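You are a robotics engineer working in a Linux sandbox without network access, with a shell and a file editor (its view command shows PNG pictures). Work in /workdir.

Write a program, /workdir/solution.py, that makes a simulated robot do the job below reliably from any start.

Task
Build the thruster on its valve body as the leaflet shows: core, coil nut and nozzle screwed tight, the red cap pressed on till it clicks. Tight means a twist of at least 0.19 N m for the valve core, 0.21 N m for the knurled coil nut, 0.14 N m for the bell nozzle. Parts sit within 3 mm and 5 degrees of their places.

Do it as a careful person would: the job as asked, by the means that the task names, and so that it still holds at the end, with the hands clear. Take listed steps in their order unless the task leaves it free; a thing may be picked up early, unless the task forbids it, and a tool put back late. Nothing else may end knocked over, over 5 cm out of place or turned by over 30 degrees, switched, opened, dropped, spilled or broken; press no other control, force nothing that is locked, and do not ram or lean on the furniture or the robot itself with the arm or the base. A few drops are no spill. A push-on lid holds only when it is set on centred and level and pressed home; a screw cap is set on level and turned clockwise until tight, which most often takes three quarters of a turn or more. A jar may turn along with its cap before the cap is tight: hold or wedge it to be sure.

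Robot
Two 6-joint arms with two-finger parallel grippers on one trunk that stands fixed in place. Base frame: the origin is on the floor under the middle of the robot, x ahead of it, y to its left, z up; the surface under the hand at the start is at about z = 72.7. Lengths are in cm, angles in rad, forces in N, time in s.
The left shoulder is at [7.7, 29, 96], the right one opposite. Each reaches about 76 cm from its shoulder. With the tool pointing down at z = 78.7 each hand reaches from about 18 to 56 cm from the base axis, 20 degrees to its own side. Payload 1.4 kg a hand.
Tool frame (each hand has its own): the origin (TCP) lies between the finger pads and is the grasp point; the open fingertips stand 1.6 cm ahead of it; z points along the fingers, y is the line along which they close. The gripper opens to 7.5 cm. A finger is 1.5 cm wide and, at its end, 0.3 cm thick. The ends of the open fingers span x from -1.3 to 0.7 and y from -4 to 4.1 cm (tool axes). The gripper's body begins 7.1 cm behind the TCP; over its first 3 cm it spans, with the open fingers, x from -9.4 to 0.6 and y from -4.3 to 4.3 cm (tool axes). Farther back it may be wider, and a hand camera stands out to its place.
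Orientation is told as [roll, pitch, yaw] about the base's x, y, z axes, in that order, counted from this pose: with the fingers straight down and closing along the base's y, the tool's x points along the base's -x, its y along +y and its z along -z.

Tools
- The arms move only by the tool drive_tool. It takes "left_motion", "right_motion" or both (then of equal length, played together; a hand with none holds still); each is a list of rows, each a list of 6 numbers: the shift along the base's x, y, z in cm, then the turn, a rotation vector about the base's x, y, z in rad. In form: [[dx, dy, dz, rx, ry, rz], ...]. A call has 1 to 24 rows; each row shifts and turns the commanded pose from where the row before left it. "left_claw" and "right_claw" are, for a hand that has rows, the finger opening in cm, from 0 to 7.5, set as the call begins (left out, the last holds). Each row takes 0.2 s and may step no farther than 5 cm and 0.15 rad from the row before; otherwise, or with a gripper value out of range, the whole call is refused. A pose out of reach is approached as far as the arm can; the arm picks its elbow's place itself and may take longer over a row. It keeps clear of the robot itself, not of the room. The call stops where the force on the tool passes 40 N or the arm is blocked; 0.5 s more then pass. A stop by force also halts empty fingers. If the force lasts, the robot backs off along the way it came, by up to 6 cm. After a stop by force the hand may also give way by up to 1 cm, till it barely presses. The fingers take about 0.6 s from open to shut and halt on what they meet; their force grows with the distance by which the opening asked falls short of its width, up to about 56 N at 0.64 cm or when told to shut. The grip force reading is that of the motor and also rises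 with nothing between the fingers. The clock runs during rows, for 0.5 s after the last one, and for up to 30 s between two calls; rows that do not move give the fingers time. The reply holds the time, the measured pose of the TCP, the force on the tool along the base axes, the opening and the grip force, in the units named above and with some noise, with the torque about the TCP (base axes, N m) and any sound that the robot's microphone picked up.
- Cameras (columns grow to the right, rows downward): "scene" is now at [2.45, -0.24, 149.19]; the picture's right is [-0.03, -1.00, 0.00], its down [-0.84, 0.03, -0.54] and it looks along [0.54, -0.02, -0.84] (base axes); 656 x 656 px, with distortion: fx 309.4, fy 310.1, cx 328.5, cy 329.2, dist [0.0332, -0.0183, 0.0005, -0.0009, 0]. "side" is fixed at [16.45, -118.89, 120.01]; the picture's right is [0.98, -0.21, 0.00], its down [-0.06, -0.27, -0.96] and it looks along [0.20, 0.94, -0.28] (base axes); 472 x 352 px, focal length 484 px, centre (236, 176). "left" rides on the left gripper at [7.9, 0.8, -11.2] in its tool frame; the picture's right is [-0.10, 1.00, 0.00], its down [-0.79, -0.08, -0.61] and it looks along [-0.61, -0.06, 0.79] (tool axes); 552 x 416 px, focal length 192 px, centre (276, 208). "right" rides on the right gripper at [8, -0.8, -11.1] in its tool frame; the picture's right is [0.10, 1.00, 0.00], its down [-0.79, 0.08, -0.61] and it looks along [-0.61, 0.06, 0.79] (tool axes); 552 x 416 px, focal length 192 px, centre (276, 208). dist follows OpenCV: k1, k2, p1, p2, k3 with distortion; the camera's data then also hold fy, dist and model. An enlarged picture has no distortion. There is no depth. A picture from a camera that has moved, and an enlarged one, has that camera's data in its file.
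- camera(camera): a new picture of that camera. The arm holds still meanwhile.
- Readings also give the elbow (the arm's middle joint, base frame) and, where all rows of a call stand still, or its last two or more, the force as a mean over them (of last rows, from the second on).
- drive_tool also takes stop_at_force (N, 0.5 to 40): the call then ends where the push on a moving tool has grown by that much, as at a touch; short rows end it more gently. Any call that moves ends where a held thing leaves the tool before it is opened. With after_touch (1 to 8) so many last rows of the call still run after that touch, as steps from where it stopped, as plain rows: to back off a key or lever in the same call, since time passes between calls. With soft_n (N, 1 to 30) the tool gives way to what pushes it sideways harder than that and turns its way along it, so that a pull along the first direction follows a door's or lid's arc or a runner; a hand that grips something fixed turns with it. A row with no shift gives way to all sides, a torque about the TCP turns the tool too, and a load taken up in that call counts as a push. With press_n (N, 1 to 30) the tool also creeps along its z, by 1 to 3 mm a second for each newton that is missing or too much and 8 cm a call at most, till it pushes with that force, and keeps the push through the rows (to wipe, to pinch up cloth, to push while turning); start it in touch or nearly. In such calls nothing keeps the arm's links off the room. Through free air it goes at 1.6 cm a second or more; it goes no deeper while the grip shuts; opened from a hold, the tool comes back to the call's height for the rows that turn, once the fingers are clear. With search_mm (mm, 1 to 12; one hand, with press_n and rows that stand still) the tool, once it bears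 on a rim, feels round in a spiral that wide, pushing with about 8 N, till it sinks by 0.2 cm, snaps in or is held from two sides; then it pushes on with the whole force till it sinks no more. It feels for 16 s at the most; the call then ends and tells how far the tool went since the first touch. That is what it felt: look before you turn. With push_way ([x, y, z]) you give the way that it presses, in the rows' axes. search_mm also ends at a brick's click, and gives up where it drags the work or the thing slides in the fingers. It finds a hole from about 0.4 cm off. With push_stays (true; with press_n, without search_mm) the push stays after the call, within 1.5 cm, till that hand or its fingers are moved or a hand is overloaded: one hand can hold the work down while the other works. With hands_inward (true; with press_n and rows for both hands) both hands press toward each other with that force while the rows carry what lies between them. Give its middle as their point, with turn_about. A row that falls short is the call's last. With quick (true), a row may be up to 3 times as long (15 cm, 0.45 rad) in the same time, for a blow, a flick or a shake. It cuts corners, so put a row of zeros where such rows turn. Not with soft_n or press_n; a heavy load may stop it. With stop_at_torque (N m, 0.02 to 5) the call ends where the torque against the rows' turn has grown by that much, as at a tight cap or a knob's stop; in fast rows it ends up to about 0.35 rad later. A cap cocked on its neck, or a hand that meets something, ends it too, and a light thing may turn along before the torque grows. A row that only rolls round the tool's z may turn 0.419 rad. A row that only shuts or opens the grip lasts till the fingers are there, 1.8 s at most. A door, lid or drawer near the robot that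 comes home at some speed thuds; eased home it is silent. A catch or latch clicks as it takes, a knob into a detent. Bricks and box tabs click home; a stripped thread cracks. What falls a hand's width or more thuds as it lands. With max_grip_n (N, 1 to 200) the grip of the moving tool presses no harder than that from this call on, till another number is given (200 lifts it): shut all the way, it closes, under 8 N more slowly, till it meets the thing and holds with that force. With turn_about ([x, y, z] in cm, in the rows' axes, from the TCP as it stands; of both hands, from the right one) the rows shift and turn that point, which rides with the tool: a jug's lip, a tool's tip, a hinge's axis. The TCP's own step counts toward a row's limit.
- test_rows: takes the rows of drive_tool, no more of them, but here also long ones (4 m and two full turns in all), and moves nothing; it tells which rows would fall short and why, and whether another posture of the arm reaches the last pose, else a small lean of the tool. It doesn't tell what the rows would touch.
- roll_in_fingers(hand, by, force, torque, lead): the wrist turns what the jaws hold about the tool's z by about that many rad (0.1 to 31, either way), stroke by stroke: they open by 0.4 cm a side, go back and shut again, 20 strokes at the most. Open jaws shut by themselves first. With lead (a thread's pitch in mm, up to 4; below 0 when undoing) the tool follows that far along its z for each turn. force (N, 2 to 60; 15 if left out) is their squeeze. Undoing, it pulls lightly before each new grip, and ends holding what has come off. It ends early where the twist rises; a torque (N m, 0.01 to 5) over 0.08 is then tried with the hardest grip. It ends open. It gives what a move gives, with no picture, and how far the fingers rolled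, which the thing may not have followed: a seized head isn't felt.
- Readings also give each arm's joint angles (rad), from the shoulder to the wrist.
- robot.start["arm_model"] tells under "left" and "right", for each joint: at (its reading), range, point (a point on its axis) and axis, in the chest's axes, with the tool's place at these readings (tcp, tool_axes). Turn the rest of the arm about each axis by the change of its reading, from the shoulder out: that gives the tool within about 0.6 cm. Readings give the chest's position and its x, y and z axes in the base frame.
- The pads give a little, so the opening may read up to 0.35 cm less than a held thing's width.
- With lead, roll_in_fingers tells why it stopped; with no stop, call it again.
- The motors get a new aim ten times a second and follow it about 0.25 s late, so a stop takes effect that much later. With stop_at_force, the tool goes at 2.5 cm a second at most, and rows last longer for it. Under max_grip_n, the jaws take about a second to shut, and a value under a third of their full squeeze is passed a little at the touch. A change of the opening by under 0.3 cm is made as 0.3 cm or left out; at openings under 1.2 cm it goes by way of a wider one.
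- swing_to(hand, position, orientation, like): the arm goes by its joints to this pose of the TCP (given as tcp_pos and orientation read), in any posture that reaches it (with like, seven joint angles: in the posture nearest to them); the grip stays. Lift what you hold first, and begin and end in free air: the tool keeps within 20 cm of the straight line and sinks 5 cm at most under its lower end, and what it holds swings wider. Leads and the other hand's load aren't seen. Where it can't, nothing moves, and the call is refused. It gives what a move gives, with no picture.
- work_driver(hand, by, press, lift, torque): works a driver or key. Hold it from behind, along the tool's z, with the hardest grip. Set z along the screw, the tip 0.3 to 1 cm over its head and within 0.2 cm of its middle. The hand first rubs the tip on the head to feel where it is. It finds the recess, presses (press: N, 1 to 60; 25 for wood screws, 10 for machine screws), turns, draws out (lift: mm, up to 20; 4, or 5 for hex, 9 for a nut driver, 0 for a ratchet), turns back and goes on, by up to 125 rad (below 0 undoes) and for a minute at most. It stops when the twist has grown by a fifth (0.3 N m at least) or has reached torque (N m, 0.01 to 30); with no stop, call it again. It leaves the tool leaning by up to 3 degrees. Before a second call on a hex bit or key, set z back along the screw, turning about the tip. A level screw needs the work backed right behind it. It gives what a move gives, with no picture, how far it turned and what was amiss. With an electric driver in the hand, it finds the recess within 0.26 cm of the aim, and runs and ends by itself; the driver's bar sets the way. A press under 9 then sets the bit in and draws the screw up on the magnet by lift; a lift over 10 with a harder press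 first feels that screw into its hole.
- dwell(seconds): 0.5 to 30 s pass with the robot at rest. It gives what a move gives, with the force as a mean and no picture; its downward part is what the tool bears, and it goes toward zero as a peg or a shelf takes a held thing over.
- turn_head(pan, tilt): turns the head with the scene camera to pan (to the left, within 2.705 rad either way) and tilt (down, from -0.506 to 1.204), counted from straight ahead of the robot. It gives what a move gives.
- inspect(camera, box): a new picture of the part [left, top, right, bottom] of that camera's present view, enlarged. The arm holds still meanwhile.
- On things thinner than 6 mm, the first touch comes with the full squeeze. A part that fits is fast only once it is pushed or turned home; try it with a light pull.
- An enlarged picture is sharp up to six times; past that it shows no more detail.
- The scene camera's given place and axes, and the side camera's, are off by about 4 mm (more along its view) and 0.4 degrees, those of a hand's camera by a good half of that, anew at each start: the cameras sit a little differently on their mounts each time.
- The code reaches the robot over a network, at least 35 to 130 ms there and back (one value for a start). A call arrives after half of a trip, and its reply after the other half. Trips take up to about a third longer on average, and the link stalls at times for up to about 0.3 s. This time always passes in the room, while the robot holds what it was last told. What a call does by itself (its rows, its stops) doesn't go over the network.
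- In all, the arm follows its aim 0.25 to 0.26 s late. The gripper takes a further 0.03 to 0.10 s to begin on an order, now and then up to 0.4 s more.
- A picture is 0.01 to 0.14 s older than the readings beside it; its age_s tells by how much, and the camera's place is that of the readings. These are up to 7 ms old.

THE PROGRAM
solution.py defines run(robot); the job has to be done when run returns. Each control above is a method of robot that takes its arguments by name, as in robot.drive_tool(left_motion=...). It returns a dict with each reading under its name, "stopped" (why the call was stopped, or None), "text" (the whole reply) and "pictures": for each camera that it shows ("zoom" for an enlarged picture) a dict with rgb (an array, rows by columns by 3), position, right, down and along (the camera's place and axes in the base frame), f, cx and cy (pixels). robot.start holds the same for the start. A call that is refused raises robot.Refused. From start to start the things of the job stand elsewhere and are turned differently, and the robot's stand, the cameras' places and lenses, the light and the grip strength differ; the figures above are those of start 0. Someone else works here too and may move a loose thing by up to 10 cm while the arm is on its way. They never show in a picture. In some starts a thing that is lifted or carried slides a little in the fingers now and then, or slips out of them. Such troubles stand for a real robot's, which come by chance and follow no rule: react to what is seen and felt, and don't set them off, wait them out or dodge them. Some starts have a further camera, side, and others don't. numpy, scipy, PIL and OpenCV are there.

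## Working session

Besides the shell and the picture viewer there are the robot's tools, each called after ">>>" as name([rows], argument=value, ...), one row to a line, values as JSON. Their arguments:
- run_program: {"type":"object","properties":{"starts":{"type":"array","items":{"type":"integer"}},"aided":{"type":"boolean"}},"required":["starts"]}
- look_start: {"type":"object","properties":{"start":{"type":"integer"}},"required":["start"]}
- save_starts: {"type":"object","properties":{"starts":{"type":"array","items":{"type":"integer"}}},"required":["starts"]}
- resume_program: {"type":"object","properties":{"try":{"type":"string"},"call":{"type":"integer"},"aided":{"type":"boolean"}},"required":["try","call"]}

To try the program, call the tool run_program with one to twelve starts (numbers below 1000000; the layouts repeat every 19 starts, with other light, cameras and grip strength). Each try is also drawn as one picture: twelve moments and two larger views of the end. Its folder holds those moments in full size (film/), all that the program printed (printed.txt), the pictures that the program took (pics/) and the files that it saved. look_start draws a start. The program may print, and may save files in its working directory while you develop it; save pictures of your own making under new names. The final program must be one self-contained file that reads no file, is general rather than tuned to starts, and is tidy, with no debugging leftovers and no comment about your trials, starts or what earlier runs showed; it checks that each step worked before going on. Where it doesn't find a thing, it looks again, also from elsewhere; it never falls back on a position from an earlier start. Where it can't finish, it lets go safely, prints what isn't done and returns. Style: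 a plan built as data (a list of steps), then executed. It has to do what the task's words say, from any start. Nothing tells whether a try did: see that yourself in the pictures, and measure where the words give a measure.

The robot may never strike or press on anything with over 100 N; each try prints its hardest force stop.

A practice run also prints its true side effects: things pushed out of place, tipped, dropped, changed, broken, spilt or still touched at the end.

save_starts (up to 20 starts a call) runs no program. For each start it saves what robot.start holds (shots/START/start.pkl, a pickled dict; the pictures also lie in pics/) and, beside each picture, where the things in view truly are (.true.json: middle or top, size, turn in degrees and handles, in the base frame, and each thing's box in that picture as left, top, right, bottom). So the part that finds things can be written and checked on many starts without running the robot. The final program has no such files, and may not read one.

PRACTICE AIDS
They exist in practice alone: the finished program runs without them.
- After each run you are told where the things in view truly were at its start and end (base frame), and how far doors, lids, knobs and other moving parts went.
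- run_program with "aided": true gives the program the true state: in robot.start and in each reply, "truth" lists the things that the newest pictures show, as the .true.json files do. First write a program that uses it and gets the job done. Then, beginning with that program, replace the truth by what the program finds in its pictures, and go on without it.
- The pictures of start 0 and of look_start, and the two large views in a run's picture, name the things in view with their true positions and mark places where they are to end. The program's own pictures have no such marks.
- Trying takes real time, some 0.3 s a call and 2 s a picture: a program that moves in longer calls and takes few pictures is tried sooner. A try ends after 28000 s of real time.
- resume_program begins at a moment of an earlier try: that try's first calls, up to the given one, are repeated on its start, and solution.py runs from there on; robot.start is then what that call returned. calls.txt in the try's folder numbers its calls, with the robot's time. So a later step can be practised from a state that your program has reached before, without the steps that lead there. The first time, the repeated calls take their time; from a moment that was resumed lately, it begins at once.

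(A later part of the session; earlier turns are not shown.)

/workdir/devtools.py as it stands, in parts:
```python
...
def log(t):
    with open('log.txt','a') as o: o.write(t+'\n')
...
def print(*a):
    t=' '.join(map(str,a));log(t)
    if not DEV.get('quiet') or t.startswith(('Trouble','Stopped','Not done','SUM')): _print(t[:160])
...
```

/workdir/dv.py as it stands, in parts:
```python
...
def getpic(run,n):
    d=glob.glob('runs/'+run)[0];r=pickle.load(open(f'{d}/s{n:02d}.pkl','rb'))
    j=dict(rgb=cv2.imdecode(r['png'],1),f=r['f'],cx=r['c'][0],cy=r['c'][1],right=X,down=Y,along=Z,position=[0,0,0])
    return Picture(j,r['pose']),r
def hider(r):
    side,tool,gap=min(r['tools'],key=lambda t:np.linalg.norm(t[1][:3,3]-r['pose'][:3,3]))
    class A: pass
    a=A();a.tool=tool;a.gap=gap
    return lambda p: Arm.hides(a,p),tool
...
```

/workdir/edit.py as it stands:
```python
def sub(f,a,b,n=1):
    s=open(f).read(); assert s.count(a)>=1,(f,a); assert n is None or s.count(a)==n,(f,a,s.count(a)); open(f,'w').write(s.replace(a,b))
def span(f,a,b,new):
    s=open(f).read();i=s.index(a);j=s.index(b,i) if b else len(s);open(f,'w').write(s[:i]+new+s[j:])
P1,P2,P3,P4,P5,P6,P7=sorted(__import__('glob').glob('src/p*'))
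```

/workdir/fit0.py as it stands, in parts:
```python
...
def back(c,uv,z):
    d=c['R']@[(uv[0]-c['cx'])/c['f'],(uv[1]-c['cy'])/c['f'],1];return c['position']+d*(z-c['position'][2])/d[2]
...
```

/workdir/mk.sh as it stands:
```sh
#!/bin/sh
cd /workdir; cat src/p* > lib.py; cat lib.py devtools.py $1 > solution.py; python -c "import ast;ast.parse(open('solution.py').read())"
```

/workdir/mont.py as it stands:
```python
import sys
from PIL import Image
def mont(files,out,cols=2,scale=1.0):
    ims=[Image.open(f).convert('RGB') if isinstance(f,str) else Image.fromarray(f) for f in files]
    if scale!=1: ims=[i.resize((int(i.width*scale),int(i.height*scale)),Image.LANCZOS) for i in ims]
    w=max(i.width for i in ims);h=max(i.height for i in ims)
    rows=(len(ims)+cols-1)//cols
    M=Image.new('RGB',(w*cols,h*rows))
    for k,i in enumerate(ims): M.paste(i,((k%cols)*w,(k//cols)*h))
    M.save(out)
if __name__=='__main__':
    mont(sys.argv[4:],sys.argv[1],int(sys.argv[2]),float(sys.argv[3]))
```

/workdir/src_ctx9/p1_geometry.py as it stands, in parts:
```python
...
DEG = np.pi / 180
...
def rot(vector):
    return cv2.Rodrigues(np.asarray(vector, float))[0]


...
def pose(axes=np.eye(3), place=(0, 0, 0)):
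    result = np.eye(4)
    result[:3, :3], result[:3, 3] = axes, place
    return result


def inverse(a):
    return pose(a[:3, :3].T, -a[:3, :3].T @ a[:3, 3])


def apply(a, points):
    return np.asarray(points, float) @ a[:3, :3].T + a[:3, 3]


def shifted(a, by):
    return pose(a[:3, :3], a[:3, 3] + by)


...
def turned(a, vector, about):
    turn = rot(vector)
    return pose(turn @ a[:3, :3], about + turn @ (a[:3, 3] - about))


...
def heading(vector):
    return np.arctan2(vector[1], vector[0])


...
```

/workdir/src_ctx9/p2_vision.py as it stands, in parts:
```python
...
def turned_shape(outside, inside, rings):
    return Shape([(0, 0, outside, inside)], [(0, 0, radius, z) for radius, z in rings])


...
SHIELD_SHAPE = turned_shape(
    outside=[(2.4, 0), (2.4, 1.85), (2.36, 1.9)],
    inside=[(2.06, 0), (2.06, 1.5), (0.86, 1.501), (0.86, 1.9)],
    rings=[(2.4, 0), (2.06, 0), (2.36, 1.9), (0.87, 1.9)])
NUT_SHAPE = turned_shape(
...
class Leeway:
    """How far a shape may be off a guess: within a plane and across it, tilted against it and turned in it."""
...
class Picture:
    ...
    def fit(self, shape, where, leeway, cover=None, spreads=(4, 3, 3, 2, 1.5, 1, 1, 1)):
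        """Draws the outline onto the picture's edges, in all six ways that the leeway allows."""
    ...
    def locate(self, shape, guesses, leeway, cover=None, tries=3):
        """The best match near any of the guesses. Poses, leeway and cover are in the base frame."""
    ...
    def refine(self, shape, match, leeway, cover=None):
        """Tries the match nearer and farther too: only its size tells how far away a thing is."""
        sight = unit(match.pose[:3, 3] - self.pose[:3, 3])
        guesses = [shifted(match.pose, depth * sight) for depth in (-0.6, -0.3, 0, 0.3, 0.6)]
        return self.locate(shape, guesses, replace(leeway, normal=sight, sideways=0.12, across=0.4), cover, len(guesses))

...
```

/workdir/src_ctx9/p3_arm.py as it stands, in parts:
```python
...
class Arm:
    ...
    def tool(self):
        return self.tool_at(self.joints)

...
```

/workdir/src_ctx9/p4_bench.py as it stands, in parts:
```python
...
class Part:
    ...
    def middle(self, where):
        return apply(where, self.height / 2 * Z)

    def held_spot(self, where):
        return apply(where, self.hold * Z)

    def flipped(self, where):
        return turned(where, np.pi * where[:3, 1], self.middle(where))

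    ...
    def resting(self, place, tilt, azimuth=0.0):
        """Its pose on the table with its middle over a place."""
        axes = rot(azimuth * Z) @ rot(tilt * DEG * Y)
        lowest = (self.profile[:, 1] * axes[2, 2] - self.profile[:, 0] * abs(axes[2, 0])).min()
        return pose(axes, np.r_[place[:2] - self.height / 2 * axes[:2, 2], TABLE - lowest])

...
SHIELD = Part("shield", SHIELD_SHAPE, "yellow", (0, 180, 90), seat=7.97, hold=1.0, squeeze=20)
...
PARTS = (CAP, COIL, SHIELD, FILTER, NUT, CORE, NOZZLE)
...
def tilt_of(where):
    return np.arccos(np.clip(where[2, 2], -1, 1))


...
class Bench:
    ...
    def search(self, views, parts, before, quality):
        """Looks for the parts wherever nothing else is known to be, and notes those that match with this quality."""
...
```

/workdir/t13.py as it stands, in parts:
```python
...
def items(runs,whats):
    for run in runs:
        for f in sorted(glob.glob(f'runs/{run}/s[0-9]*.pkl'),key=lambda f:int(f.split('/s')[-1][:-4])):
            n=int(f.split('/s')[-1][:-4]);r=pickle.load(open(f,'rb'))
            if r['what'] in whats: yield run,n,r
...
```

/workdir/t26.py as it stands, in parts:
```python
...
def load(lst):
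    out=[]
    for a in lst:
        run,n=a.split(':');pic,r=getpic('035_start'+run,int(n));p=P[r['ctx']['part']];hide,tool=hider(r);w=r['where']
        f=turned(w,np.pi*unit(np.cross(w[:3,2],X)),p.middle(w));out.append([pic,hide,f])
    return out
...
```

View /workdir/v/a.png

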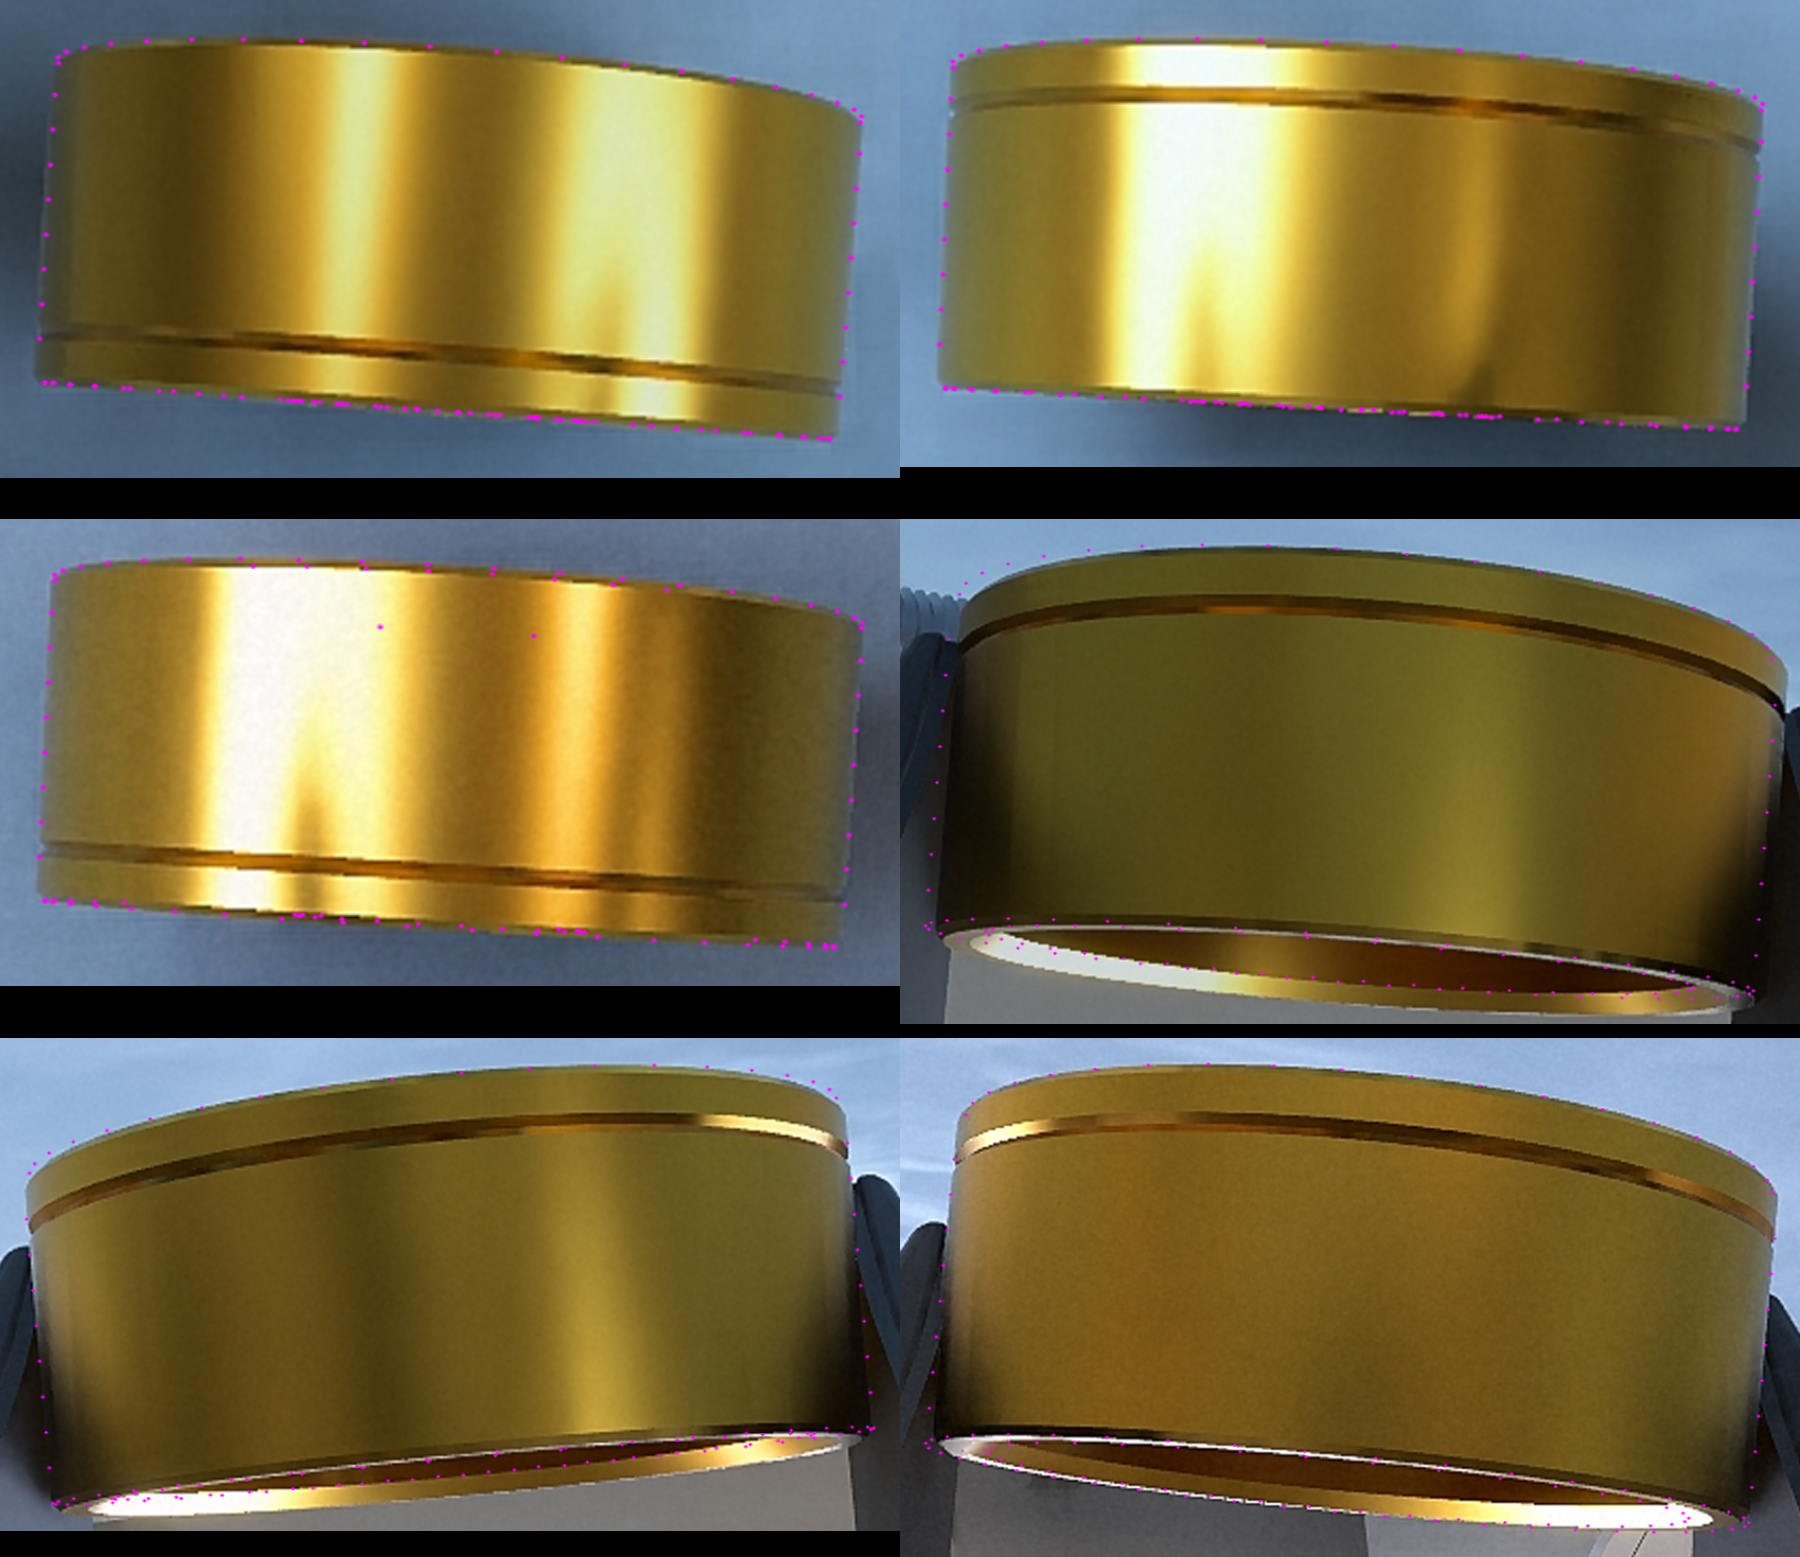

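```bash
cd /workdir && cat t15.py; ls t*.py | tr '\n' ' '; cat t20.py; nproc
```

```text
from t13 import *
from multiprocessing import Pool
# coordinate descent on a part's profile; the part stands on the body's axis at a free height
def core(p):
    R,Rk,k0,k1,g,H,c,s1,h1,s2,h2,s3,h3=p
    return turned_shape([(R-c,0),(R,c),(Rk,k0),(Rk,k1),(R,k1+.01),(R,H-c),(R-c,H),(s1,H+.001),(s1,h1),(s2,h1+.15),(s2,h2),(s3,h2+.15),(s3,h3-.1),(s3-.08,h3)],[(1.6,0),(1.47,.15),(1.47,2.6)],
      [(R-c,0),(1.47,.15),(Rk,k0),(Rk,k1),(R,g),(R,H-c),(s1,h1),(s2,h2),(s3-.08,h3)])
P0=np.array([2.1,2.12,.3,2.48,2.7,3.3,.1,.8,6.2,.58,7.78,.38,9.1])
data=[]
for run,n,r in items(sys.argv[1:],['mounted','hold','stack','calib']):
    pn=r['ctx']['part'];mo=list(r['ctx']['mounted'])
    pic,_=getpic(run,n);h,tool=hider(r)
    if pn=='valve core' and r['what']=='mounted': data.append((pic,h,stack_of(r),r['ctx']['stack'],(inverse(r['ctx']['stack'])@r['where'])[2,3]))
    elif pn=='valve core' and r['what']=='hold': data.append((pic,h,None,r['where'],0))
    elif mo==['filter','valve core'] and (r['what']=='calib' or r['what']=='stack' and r['ctx']['held'] is not None and tool[2,3]>TABLE+13):
        r['ctx']['mounted']={};data.append((pic,h,stack_of(r),r['where'],3.45))
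print(len(data))
def one(a):
    i,p,state=a;pic,h,S,_,_=data[i];where,ht=state;sh=core(p);back=inverse(pic.pose);cov=lambda q:h(apply(pic.pose,q))
    L=Leeway(Z,.3,.5,1*DEG,1*DEG);best=None
    for d in ((0,-.04,.04) if S is not None else (0,)):
        full=S.carrying(sh,ht+d) if S is not None else sh
        m=pic.fit(full,back@where,L,cov,(2,1.5,1,1))
        n=len(pic.outline(full,m.pose,cov)[0])
        if best is None or m.quality>best[0]: best=(m.quality,(pic.pose@m.pose,ht+d))
    return best
states=[(d[3],d[4]) for d in data]
with Pool(4) as pool:
    def ev(p):
        o=pool.map(one,[(i,p,s) for i,s in enumerate(states)]);return np.mean([x[0] for x in o]),[x[1] for x in o]
    p=P0.copy()
    for k in range(4): q,states=ev(p)
    print(q)
    for step in (.04,.02):
        for i in range(len(p)):
            q,states=ev(p);q=ev(p)[0]
            for sg in (1,-1):
                moved=False
                for k in range(4):
                    t=p.copy();t[i]+=sg*step;qq,ss=ev(t)
                    if qq<=q+2e-4: break
                    p,q,moved=t,qq,True
                if moved: break
        print(q,p,flush=True)
    print([round(s[1],2) for s in states])
t1.py t10.py t11.py t12.py t13.py t14.py t15.py t16.py t17.py t18.py t19.py t2.py t20.py t21.py t22.py t23.py t24.py t25.py t26.py t27.py t28.py t29.py t2b.py t3.py t30.py t31.py t32.py t33.py t34.py t35.py t36.py t37.py t4.py t5.py t6.py t7.py t8.py t9.py from dv import *
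import os
from multiprocessing import Pool
TN={'filter':'sintered gas filter','valve core':'valve core','coil':'solenoid coil','shield':'coil shield','coil nut':'knurled coil nut','nozzle':'bell nozzle','cap':'nozzle dust cap'}
P={p.name:p for p in PARTS}
def one(f):
    r=pickle.load(open(f,'rb'))
    if r['what']!='mounted': return None
    run=f.split('/')[1];n=int(os.path.basename(f)[1:-4])
    pic,r=getpic(run,n);c=r['ctx'];part=P[c['part']];hide,tool=hider(r)
    st=BODY;top=BOSS_TOP
    for k,h in c['mounted'].items(): st=st.carrying(P[k].shape,h);top=max(top,h+P[k].height)
    S=c['stack'];back=inverse(S)
    cover=lambda p: hide(p)|st.contains(apply(back,p))
    def find(hs):
        m=pic.locate(part.shape,[raised(S,h) for h in hs],Leeway(S[:3,2],0.08,0.15,1.5*DEG,1.0),cover)
        return m.quality,(back@m.pose)[:3,3]
    near=find(np.unique(np.maximum(min(c['height'],part.perch)+np.array([.15,0,-.15,-.3]),part.seat)))
    wide=find(np.arange(part.seat,top+.2,.2))
    t=c['truth'].get(TN[part.name]);th=t['centre'][2]-TABLE-part.height/2
    return run,n,part.name,c['height']-part.seat,th-part.seat,near[0],near[1][2]-th,np.hypot(*near[1][:2]),wide[0],wide[1][2]-th,np.hypot(*wide[1][:2])
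if __name__=='__main__':
    fs=sorted(sum([glob.glob('runs/%s/s[0-9]*.pkl'%a) for a in sys.argv[1:]],[]))
    with Pool(4) as p: R=[x for x in p.map(one,fs,8) if x]
    pickle.dump(R,open('/tmp/t20.pkl','wb'))
    for name in P:
        A=np.array([x[3:] for x in R if x[2]==name])
        if len(A): print(name,len(A),'near q min/med %.2f %.2f'%(A[:,2].min(),np.median(A[:,2])),'err med %.2f'%np.median(A[:,3]),'p2/p98',np.percentile(A[:,3],[0,2,98,100]).round(2),'off max %.2f'%A[:,4].max())
    for x in R:
        if abs(x[6]-x[9])>0.15 or abs(x[6])>0.22: print(x[0],x[1],x[2],np.round(x[3:],2))
2
```

```bash
cd /workdir && export OMP_NUM_THREADS=1 OPENBLAS_NUM_THREADS=1 && cat > t38.py <<'E'
from dv import *
import os,re
from multiprocessing import Pool
np.set_printoptions(suppress=True,precision=3,linewidth=250)
def shield(p):
    R,c,Rin,ci,g0,g1,H,ct,h=p
    return turned_shape([(R-c,0),(R,c),(R,H-ct),(R-ct,H)],[(Rin+ci,0),(Rin,ci),(Rin,1.5),(h,1.501),(h,H)],
      [(R-c/2,c/2),(Rin+ci,0),(R,g0),(R,g1),(R-ct/2,H-ct/2),(h,H)])
P0=np.array([2.4,.05,2.06,.15,1.53,1.63,1.9,.05,.87])
data=[]
for run in sorted(glob.glob('runs/03[457]*')+glob.glob('runs/04[12]*')):
    part=None
    for l in open(run+'/log.txt'):
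        m=re.search(r' grasp (.+?) (left|right)',l)
        if m: part=m[1]
        m=re.search(r' (hover|hold) (.*)<(\d+)>',l)
        if m and part=='shield':
            q=float(m[2].split()[0]) if m[1]=='hover' else float(m[2].split(']')[0].split()[-1])
            if q>0.45: data.append((run[5:],int(m[3]),m[1]))
print(len(data))
D=[]
for run,n,what in data:
    pic,r=getpic(run,n);t=r['ctx']['truth']['coil shield']
    D.append((pic,hider(r)[0],r['where'],what,t['tilt'],run,n))
def one(a):
    i,p,where=a;pic,h=D[i][:2];sh=SHIELD.shape if p is None else shield(p);back=inverse(pic.pose)
    m=pic.fit(sh,back@where,Leeway(Z,.3,.5,2*DEG,2*DEG),lambda q:h(apply(pic.pose,q)),(3,2,1.5,1,1))
    return m.quality,pic.pose@m.pose
if __name__=='__main__':
  sel=[i for i,d in enumerate(D) if abs(tilt_of(d[2])/DEG-d[4])<20]
  sel=[i for i in sel if D[i][4]>20]+[i for i in sel if D[i][4]<=20][::4]
  print(len(sel))
  states=[D[i][2] for i in sel]
  with Pool(2) as pool:
    def ev(p):
        o=pool.map(one,[(i,p,s) for i,s in zip(sel,states)]);return np.mean([x[0] for x in o]),[x[1] for x in o]
    print('old',ev(None)[0])
    p=P0.copy()
    for k in range(3): q,states=ev(p)
    print(q)
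    for step in (.03,.015):
        for i in range(1,len(p)):
            q,states=ev(p);q=ev(p)[0]
            for sg in (1,-1):
                moved=False
                for k in range(4):
                    t=p.copy();t[i]+=sg*step;qq,ss=ev(t)
                    if qq<=q+2e-4: break
                    p,q,moved=t,qq,True
                if moved: break
        print(q,p,flush=True)
E
time python t38.py
```

```text
238
84
old 0.7431804183617067
0.6517391335100184
0.6900884578965252 [2.4  0.02 1.97 0.15 1.53 1.63 1.9  0.05 0.9 ]
0.6934137556370027 [2.4   0.02  1.985 0.15  1.53  1.63  1.915 0.035 0.9  ]
real	0m30.993s
user	0m56.414s
sys	0m0.589s
```

```bash
cd /workdir && export OMP_NUM_THREADS=1 OPENBLAS_NUM_THREADS=1 && cat > t39.py <<'E'
from t38 import *
def sh(rings,Rin=2.06):
    return turned_shape([(2.4,0),(2.4,1.85),(2.36,1.9)],[(Rin,0),(Rin,1.5),(.86,1.501),(.86,1.9)],rings)
old=[(2.4,0),(2.06,0),(2.36,1.9),(.87,1.9)]
V={'old':sh(old),'g153':sh(old+[(2.4,1.53)]),'g158':sh(old+[(2.4,1.58)]),'g163':sh(old+[(2.4,1.63)]),'both':sh(old+[(2.4,1.53),(2.4,1.63)]),
   'both+':sh([(2.4,0),(2.14,0),(2.36,1.9),(.88,1.9),(2.4,1.53),(2.4,1.63)],2.14),'g153+':sh([(2.4,0),(2.14,0),(2.36,1.9),(.88,1.9),(2.4,1.53)],2.14)}
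def two(a):
    i,name=a;pic,h,where,what,tilt,run,n=D[i];s=V[name]
    def loc(w):
        turns=range(-10,11,5) if abs(w[2,2])<.9 else [0]
        m=pic.locate(s,[turned(w,t*DEG*Z,SHIELD.middle(w)) for t in turns],Leeway(Z,1.8,.3,1.5*DEG,5*DEG),h)
        return pic.refine(s,m,Leeway(Z,0,0,DEG,DEG),h).quality
    if abs(tilt_of(where)/DEG-tilt)>90: where=SHIELD.flipped(where)
    return loc(where),loc(SHIELD.flipped(where))
idx=[i for i,d in enumerate(D) if d[3]=='hover']
cl={k:[i for i in idx if abs(D[i][4]-k)<10] for k in (0,90,180)};cl[0]=cl[0][::2]
with Pool(2) as pool:
    for name in V:
        print(name)
        for k,ii in cl.items():
            o=np.array(pool.map(two,[(i,name) for i in ii]));d=o[:,0]-o[:,1]
            print('  ',k,len(ii),'q',np.percentile(o[:,0],[0,50]).round(2),'margin',d.round(2) if k==90 else np.percentile(d,[0,10,50,100]).round(2))
print([(D[i][5],D[i][6]) for i in cl[90]])
E
time python t39.py
```

```text
238
old
   0 42 q [0.65 0.82] margin [0.11 0.24 0.29 0.37]
   90 13 q [0.59 0.8 ] margin [-0.07 -0.03 -0.01  0.05 -0.05 -0.09  0.    0.02 -0.04  0.05  0.01 -0.05 -0.04]
   180 9 q [0.56 0.64] margin [-0.1  -0.08  0.    0.03]
g153
   0 42 q [0.72 0.81] margin [0.25 0.27 0.33 0.4 ]
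   90 13 q [0.54 0.7 ] margin [-0.01  0.04 -0.05  0.18  0.   -0.02  0.03  0.04  0.03 -0.04 -0.07  0.05 -0.1 ]
   180 9 q [0.59 0.64] margin [0.02 0.04 0.06 0.16]
g158
   0 42 q [0.67 0.74] margin [0.18 0.21 0.26 0.34]
   90 13 q [0.54 0.7 ] margin [-0.02  0.   -0.08  0.21 -0.    0.    0.05  0.05  0.06 -0.07 -0.09  0.07 -0.1 ]
   180 9 q [0.61 0.67] margin [0.03 0.07 0.2  0.23]
g163
   0 42 q [0.64 0.8 ] margin [0.16 0.27 0.32 0.39]
   90 13 q [0.54 0.7 ] margin [ 0.    0.05 -0.08  0.21  0.03 -0.02  0.06  0.07  0.06 -0.04 -0.07  0.06 -0.1 ]
   180 9 q [0.6  0.62] margin [0.04 0.08 0.1  0.14]
both
   0 42 q [0.72 0.8 ] margin [0.26 0.3  0.35 0.42]
   90 13 q [0.46 0.6 ] margin [ 0.04  0.1  -0.1   0.24  0.08  0.04  0.08  0.08  0.11 -0.12 -0.1   0.11 -0.14]
   180 9 q [0.61 0.64] margin [0.11 0.15 0.18 0.2 ]
both+
   0 42 q [0.7  0.81] margin [0.23 0.32 0.36 0.43]
   90 13 q [0.46 0.61] margin [ 0.03  0.08 -0.12  0.18  0.08  0.05  0.07  0.06  0.13 -0.15 -0.1   0.1  -0.13]
   180 9 q [0.64 0.66] margin [0.15 0.17 0.22 0.22]
g153+
   0 42 q [0.7  0.83] margin [0.24 0.3  0.35 0.41]
   90 13 q [0.54 0.69] margin [-0.05  0.01 -0.08  0.12  0.01 -0.02  0.03  0.01  0.04 -0.05 -0.06  0.05 -0.09]
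   180 9 q [0.62 0.64] margin [0.05 0.07 0.11 0.16]
[('035_start10', 67), ('042_start0', 24), ('042_start0', 25), ('042_start12', 56), ('042_start15', 25), ('042_start18', 25), ('042_start3', 40), ('042_start3', 82), ('042_start3', 85), ('042_start3', 86), ('042_start3', 88), ('042_start5', 49), ('042_start5', 50)]
real	0m50.985s
user	1m29.184s
sys	0m0.572s
```

```bash
cd /workdir && export OMP_NUM_THREADS=1 OPENBLAS_NUM_THREADS=1 && cat > t40.py <<'E'
from t38 import *
from t13 import stack_of
def sh(rings,Rin=2.06):
    return turned_shape([(2.4,0),(2.4,1.85),(2.36,1.9)],[(Rin,0),(Rin,1.5),(.86,1.501),(.86,1.9)],rings)
V={'old':SHIELD.shape,'new':sh([(2.4,0),(2.14,0),(2.36,1.9),(.88,1.9),(2.4,1.53),(2.4,1.63)],2.14)}
def hold(a):
    i,name=a;pic,h,where,what,tilt,run,n=D[i];s=V[name];tool=hider(getpic(run,n)[1])[1];across=tool[:3,1]
    tipped=[turned(where,t*DEG*across,SHIELD.held_spot(where)) for t in range(-24,25,4)]
    m=pic.locate(s,tipped,Leeway(across,1.0,.1,DEG,4*DEG),h);m=pic.refine(s,m,Leeway(Z,0,0,.7*DEG,.7*DEG),h)
    w=inverse(tool)@m.pose
    return m.quality,*SHIELD.held_spot(w),np.degrees(w[1,2]),np.degrees(np.arctan2(w[0,2],-w[2,2]))
ii=[i for i,d in enumerate(D) if d[3]=='hold']
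with Pool(2) as pool:
    R={k:np.array(pool.map(hold,[(i,k) for i in ii])) for k in V}
up=np.array([D[i][4]<20 for i in ii])
for k in V: print(k,'up',R[k][up].mean(0),R[k][up].std(0),'minq',R[k][up,0].min(),'other',R[k][~up,0].round(2))
d=R['new']-R['old'];print('diff',np.percentile(d[up],[0,10,50,90,100],axis=0))
E
python t40.py; python t20.py '041*' | head -8
```

```text
238
old up [  0.707   0.21    0.      1.197   0.211 -39.024] [0.055 0.173 0.008 0.077 0.369 6.715] minq 0.5493833214590378 other [0.53 0.71 0.41 0.83 0.54 0.55 0.64 0.68 0.67 0.81 0.55 0.87 0.74]
new up [  0.7     0.222   0.001   1.176   0.205 -39.237] [0.045 0.169 0.009 0.078 0.374 6.447] minq 0.5589381763476907 other [0.56 0.59 0.61 0.71 0.65 0.55 0.57 0.58 0.56 0.66 0.43 0.62 0.65]
diff [[-0.097 -0.109 -0.015 -0.081 -0.325 -3.574]
 [-0.049  0.003 -0.003 -0.038 -0.044 -0.247]
 [-0.004  0.013  0.    -0.023 -0.004 -0.191]
 [ 0.038  0.024  0.004 -0.008  0.035 -0.121]
 [ 0.067  0.048  0.041  0.159  0.297 -0.034]]
cap 11 near q min/med 0.72 0.77 err med 0.04 p2/p98 [-0.02 -0.02 12.75 15.93] off max 0.10
coil 11 near q min/med 0.75 0.78 err med 0.04 p2/p98 [0.01 0.01 5.38 6.71] off max 0.13
shield 11 near q min/med 0.60 0.74 err med -0.07 p2/p98 [-0.09 -0.09  6.34  7.94] off max 0.07
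filter 11 near q min/med 0.74 0.80 err med -0.02 p2/p98 [-0.05 -0.05  0.01  0.01] off max 0.08
coil nut 275 near q min/med 0.50 0.66 err med 0.01 p2/p98 [-0.07 -0.07 10.54 10.78] off max 0.14
valve core 142 near q min/med 0.47 0.62 err med -0.04 p2/p98 [-0.22 -0.21  6.75  6.79] off max 0.21
nozzle 132 near q min/med 0.59 0.65 err med 0.05 p2/p98 [-0.03 -0.02 12.89 12.96] off max 0.11
041_start110 100 valve core [-0.01 -6.35  0.62  6.34  0.08  0.62  6.34  0.08]
```

```bash
cd /workdir && export OMP_NUM_THREADS=1 OPENBLAS_NUM_THREADS=1 && cat > t41.py <<'E'
from dv import *
import os,re
from multiprocessing import Pool
np.set_printoptions(suppress=True,precision=2,linewidth=250)
TN={'filter':'sintered gas filter','valve core':'valve core','coil':'solenoid coil','shield':'coil shield','coil nut':'knurled coil nut','nozzle':'bell nozzle','cap':'nozzle dust cap'}
P={p.name:p for p in PARTS}
def hovers(pats):
    for run in sorted(sum([glob.glob('runs/'+p) for p in pats],[])):
        part=None
        for l in open(run+'/log.txt'):
            m=re.search(r' grasp (.+?) (left|right)',l)
            if m: part=m[1]
            m=re.search(r' hover (\S+) \[(.*)\] (\S+) <(\d+)>',l)
            if m: yield run[5:],int(m[4]),part,float(m[1]),float(m[3]),np.array(m[2].split(),float)
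if __name__=='__main__':
  R={}
  for run,n,part,q,qf,off in hovers(['037*','042*']):
    if part not in('cap','coil nut','nozzle') or max(q,qf)<.45: continue
    r=pickle.load(open(f'runs/{run}/s{n:02d}.pkl','rb'));t=r['ctx']['truth'][TN[part]];s=tilt_of(r['where'])/DEG
    k=int(round(t['tilt']/90)*90)
    R.setdefault((part,k),[]).append(q-qf if abs(s-t['tilt'])<90 else qf-q)
  for k,v in sorted(R.items()): print(k,len(v),np.sort(v)[:12])
E
python t41.py
```

```text
('cap', 0) 51 [0.   0.01 0.24 0.24 0.24 0.25 0.25 0.25 0.25 0.26 0.26 0.26]
('cap', 90) 13 [-0.11 -0.08 -0.05 -0.04  0.15  0.16  0.17  0.17  0.18  0.18  0.18  0.19]
('cap', 180) 19 [-0.04  0.09  0.11  0.12  0.13  0.13  0.14  0.14  0.15  0.15  0.16  0.16]
('coil nut', 0) 54 [0.25 0.32 0.32 0.34 0.34 0.34 0.35 0.35 0.36 0.38 0.38 0.38]
('coil nut', 90) 21 [0.14 0.14 0.16 0.16 0.19 0.19 0.21 0.23 0.25 0.25 0.25 0.25]
('coil nut', 180) 20 [-0.18 -0.12 -0.08 -0.08 -0.04 -0.04 -0.03 -0.03 -0.01 -0.01  0.    0.02]
('nozzle', 90) 95 [0.22 0.29 0.31 0.31 0.32 0.32 0.33 0.34 0.35 0.35 0.35 0.35]
```

```bash
cd /workdir && export OMP_NUM_THREADS=1 OPENBLAS_NUM_THREADS=1 && cat > /tmp/ed.py <<'E'
from edit import *
sub(P2,'''    outside=[(2.4, 0), (2.4, 1.85), (2.36, 1.9)],
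    inside=[(2.06, 0), (2.06, 1.5), (0.86, 1.501), (0.86, 1.9)],
    rings=[(2.4, 0), (2.06, 0), (2.36, 1.9), (0.87, 1.9)])''','''    outside=[(2.4, 0), (2.4, 1.85), (2.36, 1.9)],
    inside=[(2.14, 0), (2.14, 1.5), (0.86, 1.501), (0.86, 1.9)],
    rings=[(2.4, 0), (2.14, 0), (2.4, 1.53), (2.4, 1.63), (2.36, 1.9), (0.88, 1.9)])''')
E
PYTHONPATH=$PYTHONPATH:. python /tmp/ed.py && ./mk.sh e14.py && cat > t42.py <<'E'
from t41 import *
def tipped(pic,part,where,h):
    mid=part.middle(where)
    G=[shifted(turned(where,rot(az*DEG*Z)@(tip*DEG*X),mid),(0.4+tip/40)*Z) for tip,step in ((0,360),(15,45),(30,30)) for az in range(0,360,step)]
    m=pic.locate(part.shape,G,Leeway(Z,1.8,.5,5*DEG,8*DEG),h,6)
    return pic.refine(part.shape,m,Leeway(Z,0,0,2*DEG,2*DEG),h)
def one(a):
    run,n,pn,q,qf,off=a;pic,r=getpic(run,n);part=P[pn];t=r['ctx']['truth'][TN[pn]];h=hider(r)[0]
    w=r['where'];w=part.resting(part.middle(w)-off,min(part.rests,key=lambda x:abs(x*DEG-tilt_of(w))),heading(w[:3,2]))
    t0=time.time();m=tipped(pic,part,w,h);f=tipped(pic,part,part.flipped(w),h)
    b=max((m,f),key=lambda m:m.quality)
    return run,n,pn,q,qf,round(m.quality,2),round(f.quality,2),part.middle(b.pose)-t['centre'],round(tilt_of(b.pose)/DEG),t['tilt'],round(time.time()-t0,1)
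L=[a for a in hovers(['037*','042*']) if max(a[3],a[4])<.52]
with Pool(2) as p:
    for x in p.map(one,L): print(*x)
E
python t42.py
```

```text
037_start8 74 cap 0.28 0.21 0.33 0.23 [-1.52  1.09  1.14] 9 0 0.5
037_start8 75 cap 0.28 0.22 0.34 0.23 [-1.49  0.99  0.96] 9 0 0.5
037_start8 76 cap 0.27 0.21 0.32 0.26 [-1.56  0.96  0.85] 10 0 0.5
037_start9 21 valve core 0.45 0.18 0.49 0.25 [-0.72  0.88 -0.45] 93 90 0.6
042_start0 59 shield 0.18 0.17 0.19 0.21 [ 6.27 19.18  1.85] 99 180 0.4
042_start0 60 shield 0.2 0.11 0.23 0.16 [ 7.63 18.26  2.46] 81 180 0.4
042_start10 40 coil nut 0.35 0.34 0.35 0.33 [-0.61 -0.47 -0.06] 88 90 0.4
042_start10 41 coil nut 0.36 0.33 0.4 0.33 [-0.57 -0.19  0.  ] 91 90 0.4
042_start10 68 cap 0.22 0.21 0.56 0.33 [-0.95  0.13  0.04] 32 37 0.5
042_start10 69 cap 0.25 0.2 0.55 0.34 [-0.99 -0.02  0.09] 33 37 0.5
042_start17 19 shield 0.13 0.11 0.13 0.2 [1.46 0.59 0.68] 148 0 0.5
042_start17 23 shield 0.27 0.27 0.82 0.35 [-0.55 -0.19 -0.39] 17 17 0.4
042_start17 24 shield 0.27 0.2 0.78 0.49 [-0.62  0.11 -0.45] 17 17 0.5
042_start17 44 cap 0.32 0.36 0.8 0.47 [-0.67  0.14 -0.18] 165 166 0.5
042_start17 45 cap 0.32 0.36 0.81 0.48 [-0.66  0.15 -0.17] 165 166 0.5
042_start18 35 coil 0.18 0.18 0.27 0.25 [-3.11 -9.42  1.58] 31 0 0.3
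042_start2 38 valve core 0.5 0.27 0.53 0.29 [0.16 0.04 0.46] 107 106 0.6
042_start3 64 nozzle 0.41 0.24 0.73 0.25 [ 0.03 -0.14 -0.08] 92 93 0.4
042_start3 79 coil nut 0.17 0.13 0.18 0.13 [25.46 44.54 72.8 ] 101 90 0.4
042_start3 97 cap 0.49 0.48 0.52 0.47 [-2.71 -0.95 -0.78] 2 42 0.5
042_start3 98 cap 0.48 0.48 0.5 0.48 [-2.7  -0.94 -0.78] 2 42 0.5
042_start5 19 filter 0.11 0.11 0.13 0.12 [-2.32  8.02  0.8 ] 14 0 0.3
042_start7 67 shield 0.3 0.27 0.7 0.47 [-0.42  0.48 -0.25] 15 15 0.5
042_start8 22 coil nut 0.23 0.39 0.36 0.3 [ 0.74 -0.14 -0.63] 12 0 0.4
042_start8 23 coil nut 0.35 0.25 0.53 0.33 [ 0.55 -0.6   0.51] 75 0 0.4
042_start8 50 nozzle 0.29 0.31 0.33 0.4 [-0.94 -0.12  0.92] 119 94 0.4
042_start8 64 shield 0.2 0.21 0.22 0.22 [-24.49  74.11   2.47] 93 180 0.5
042_start8 70 valve core 0.49 0.22 0.49 0.29 [-0.23 -0.06 -0.16] 107 106 0.7
```

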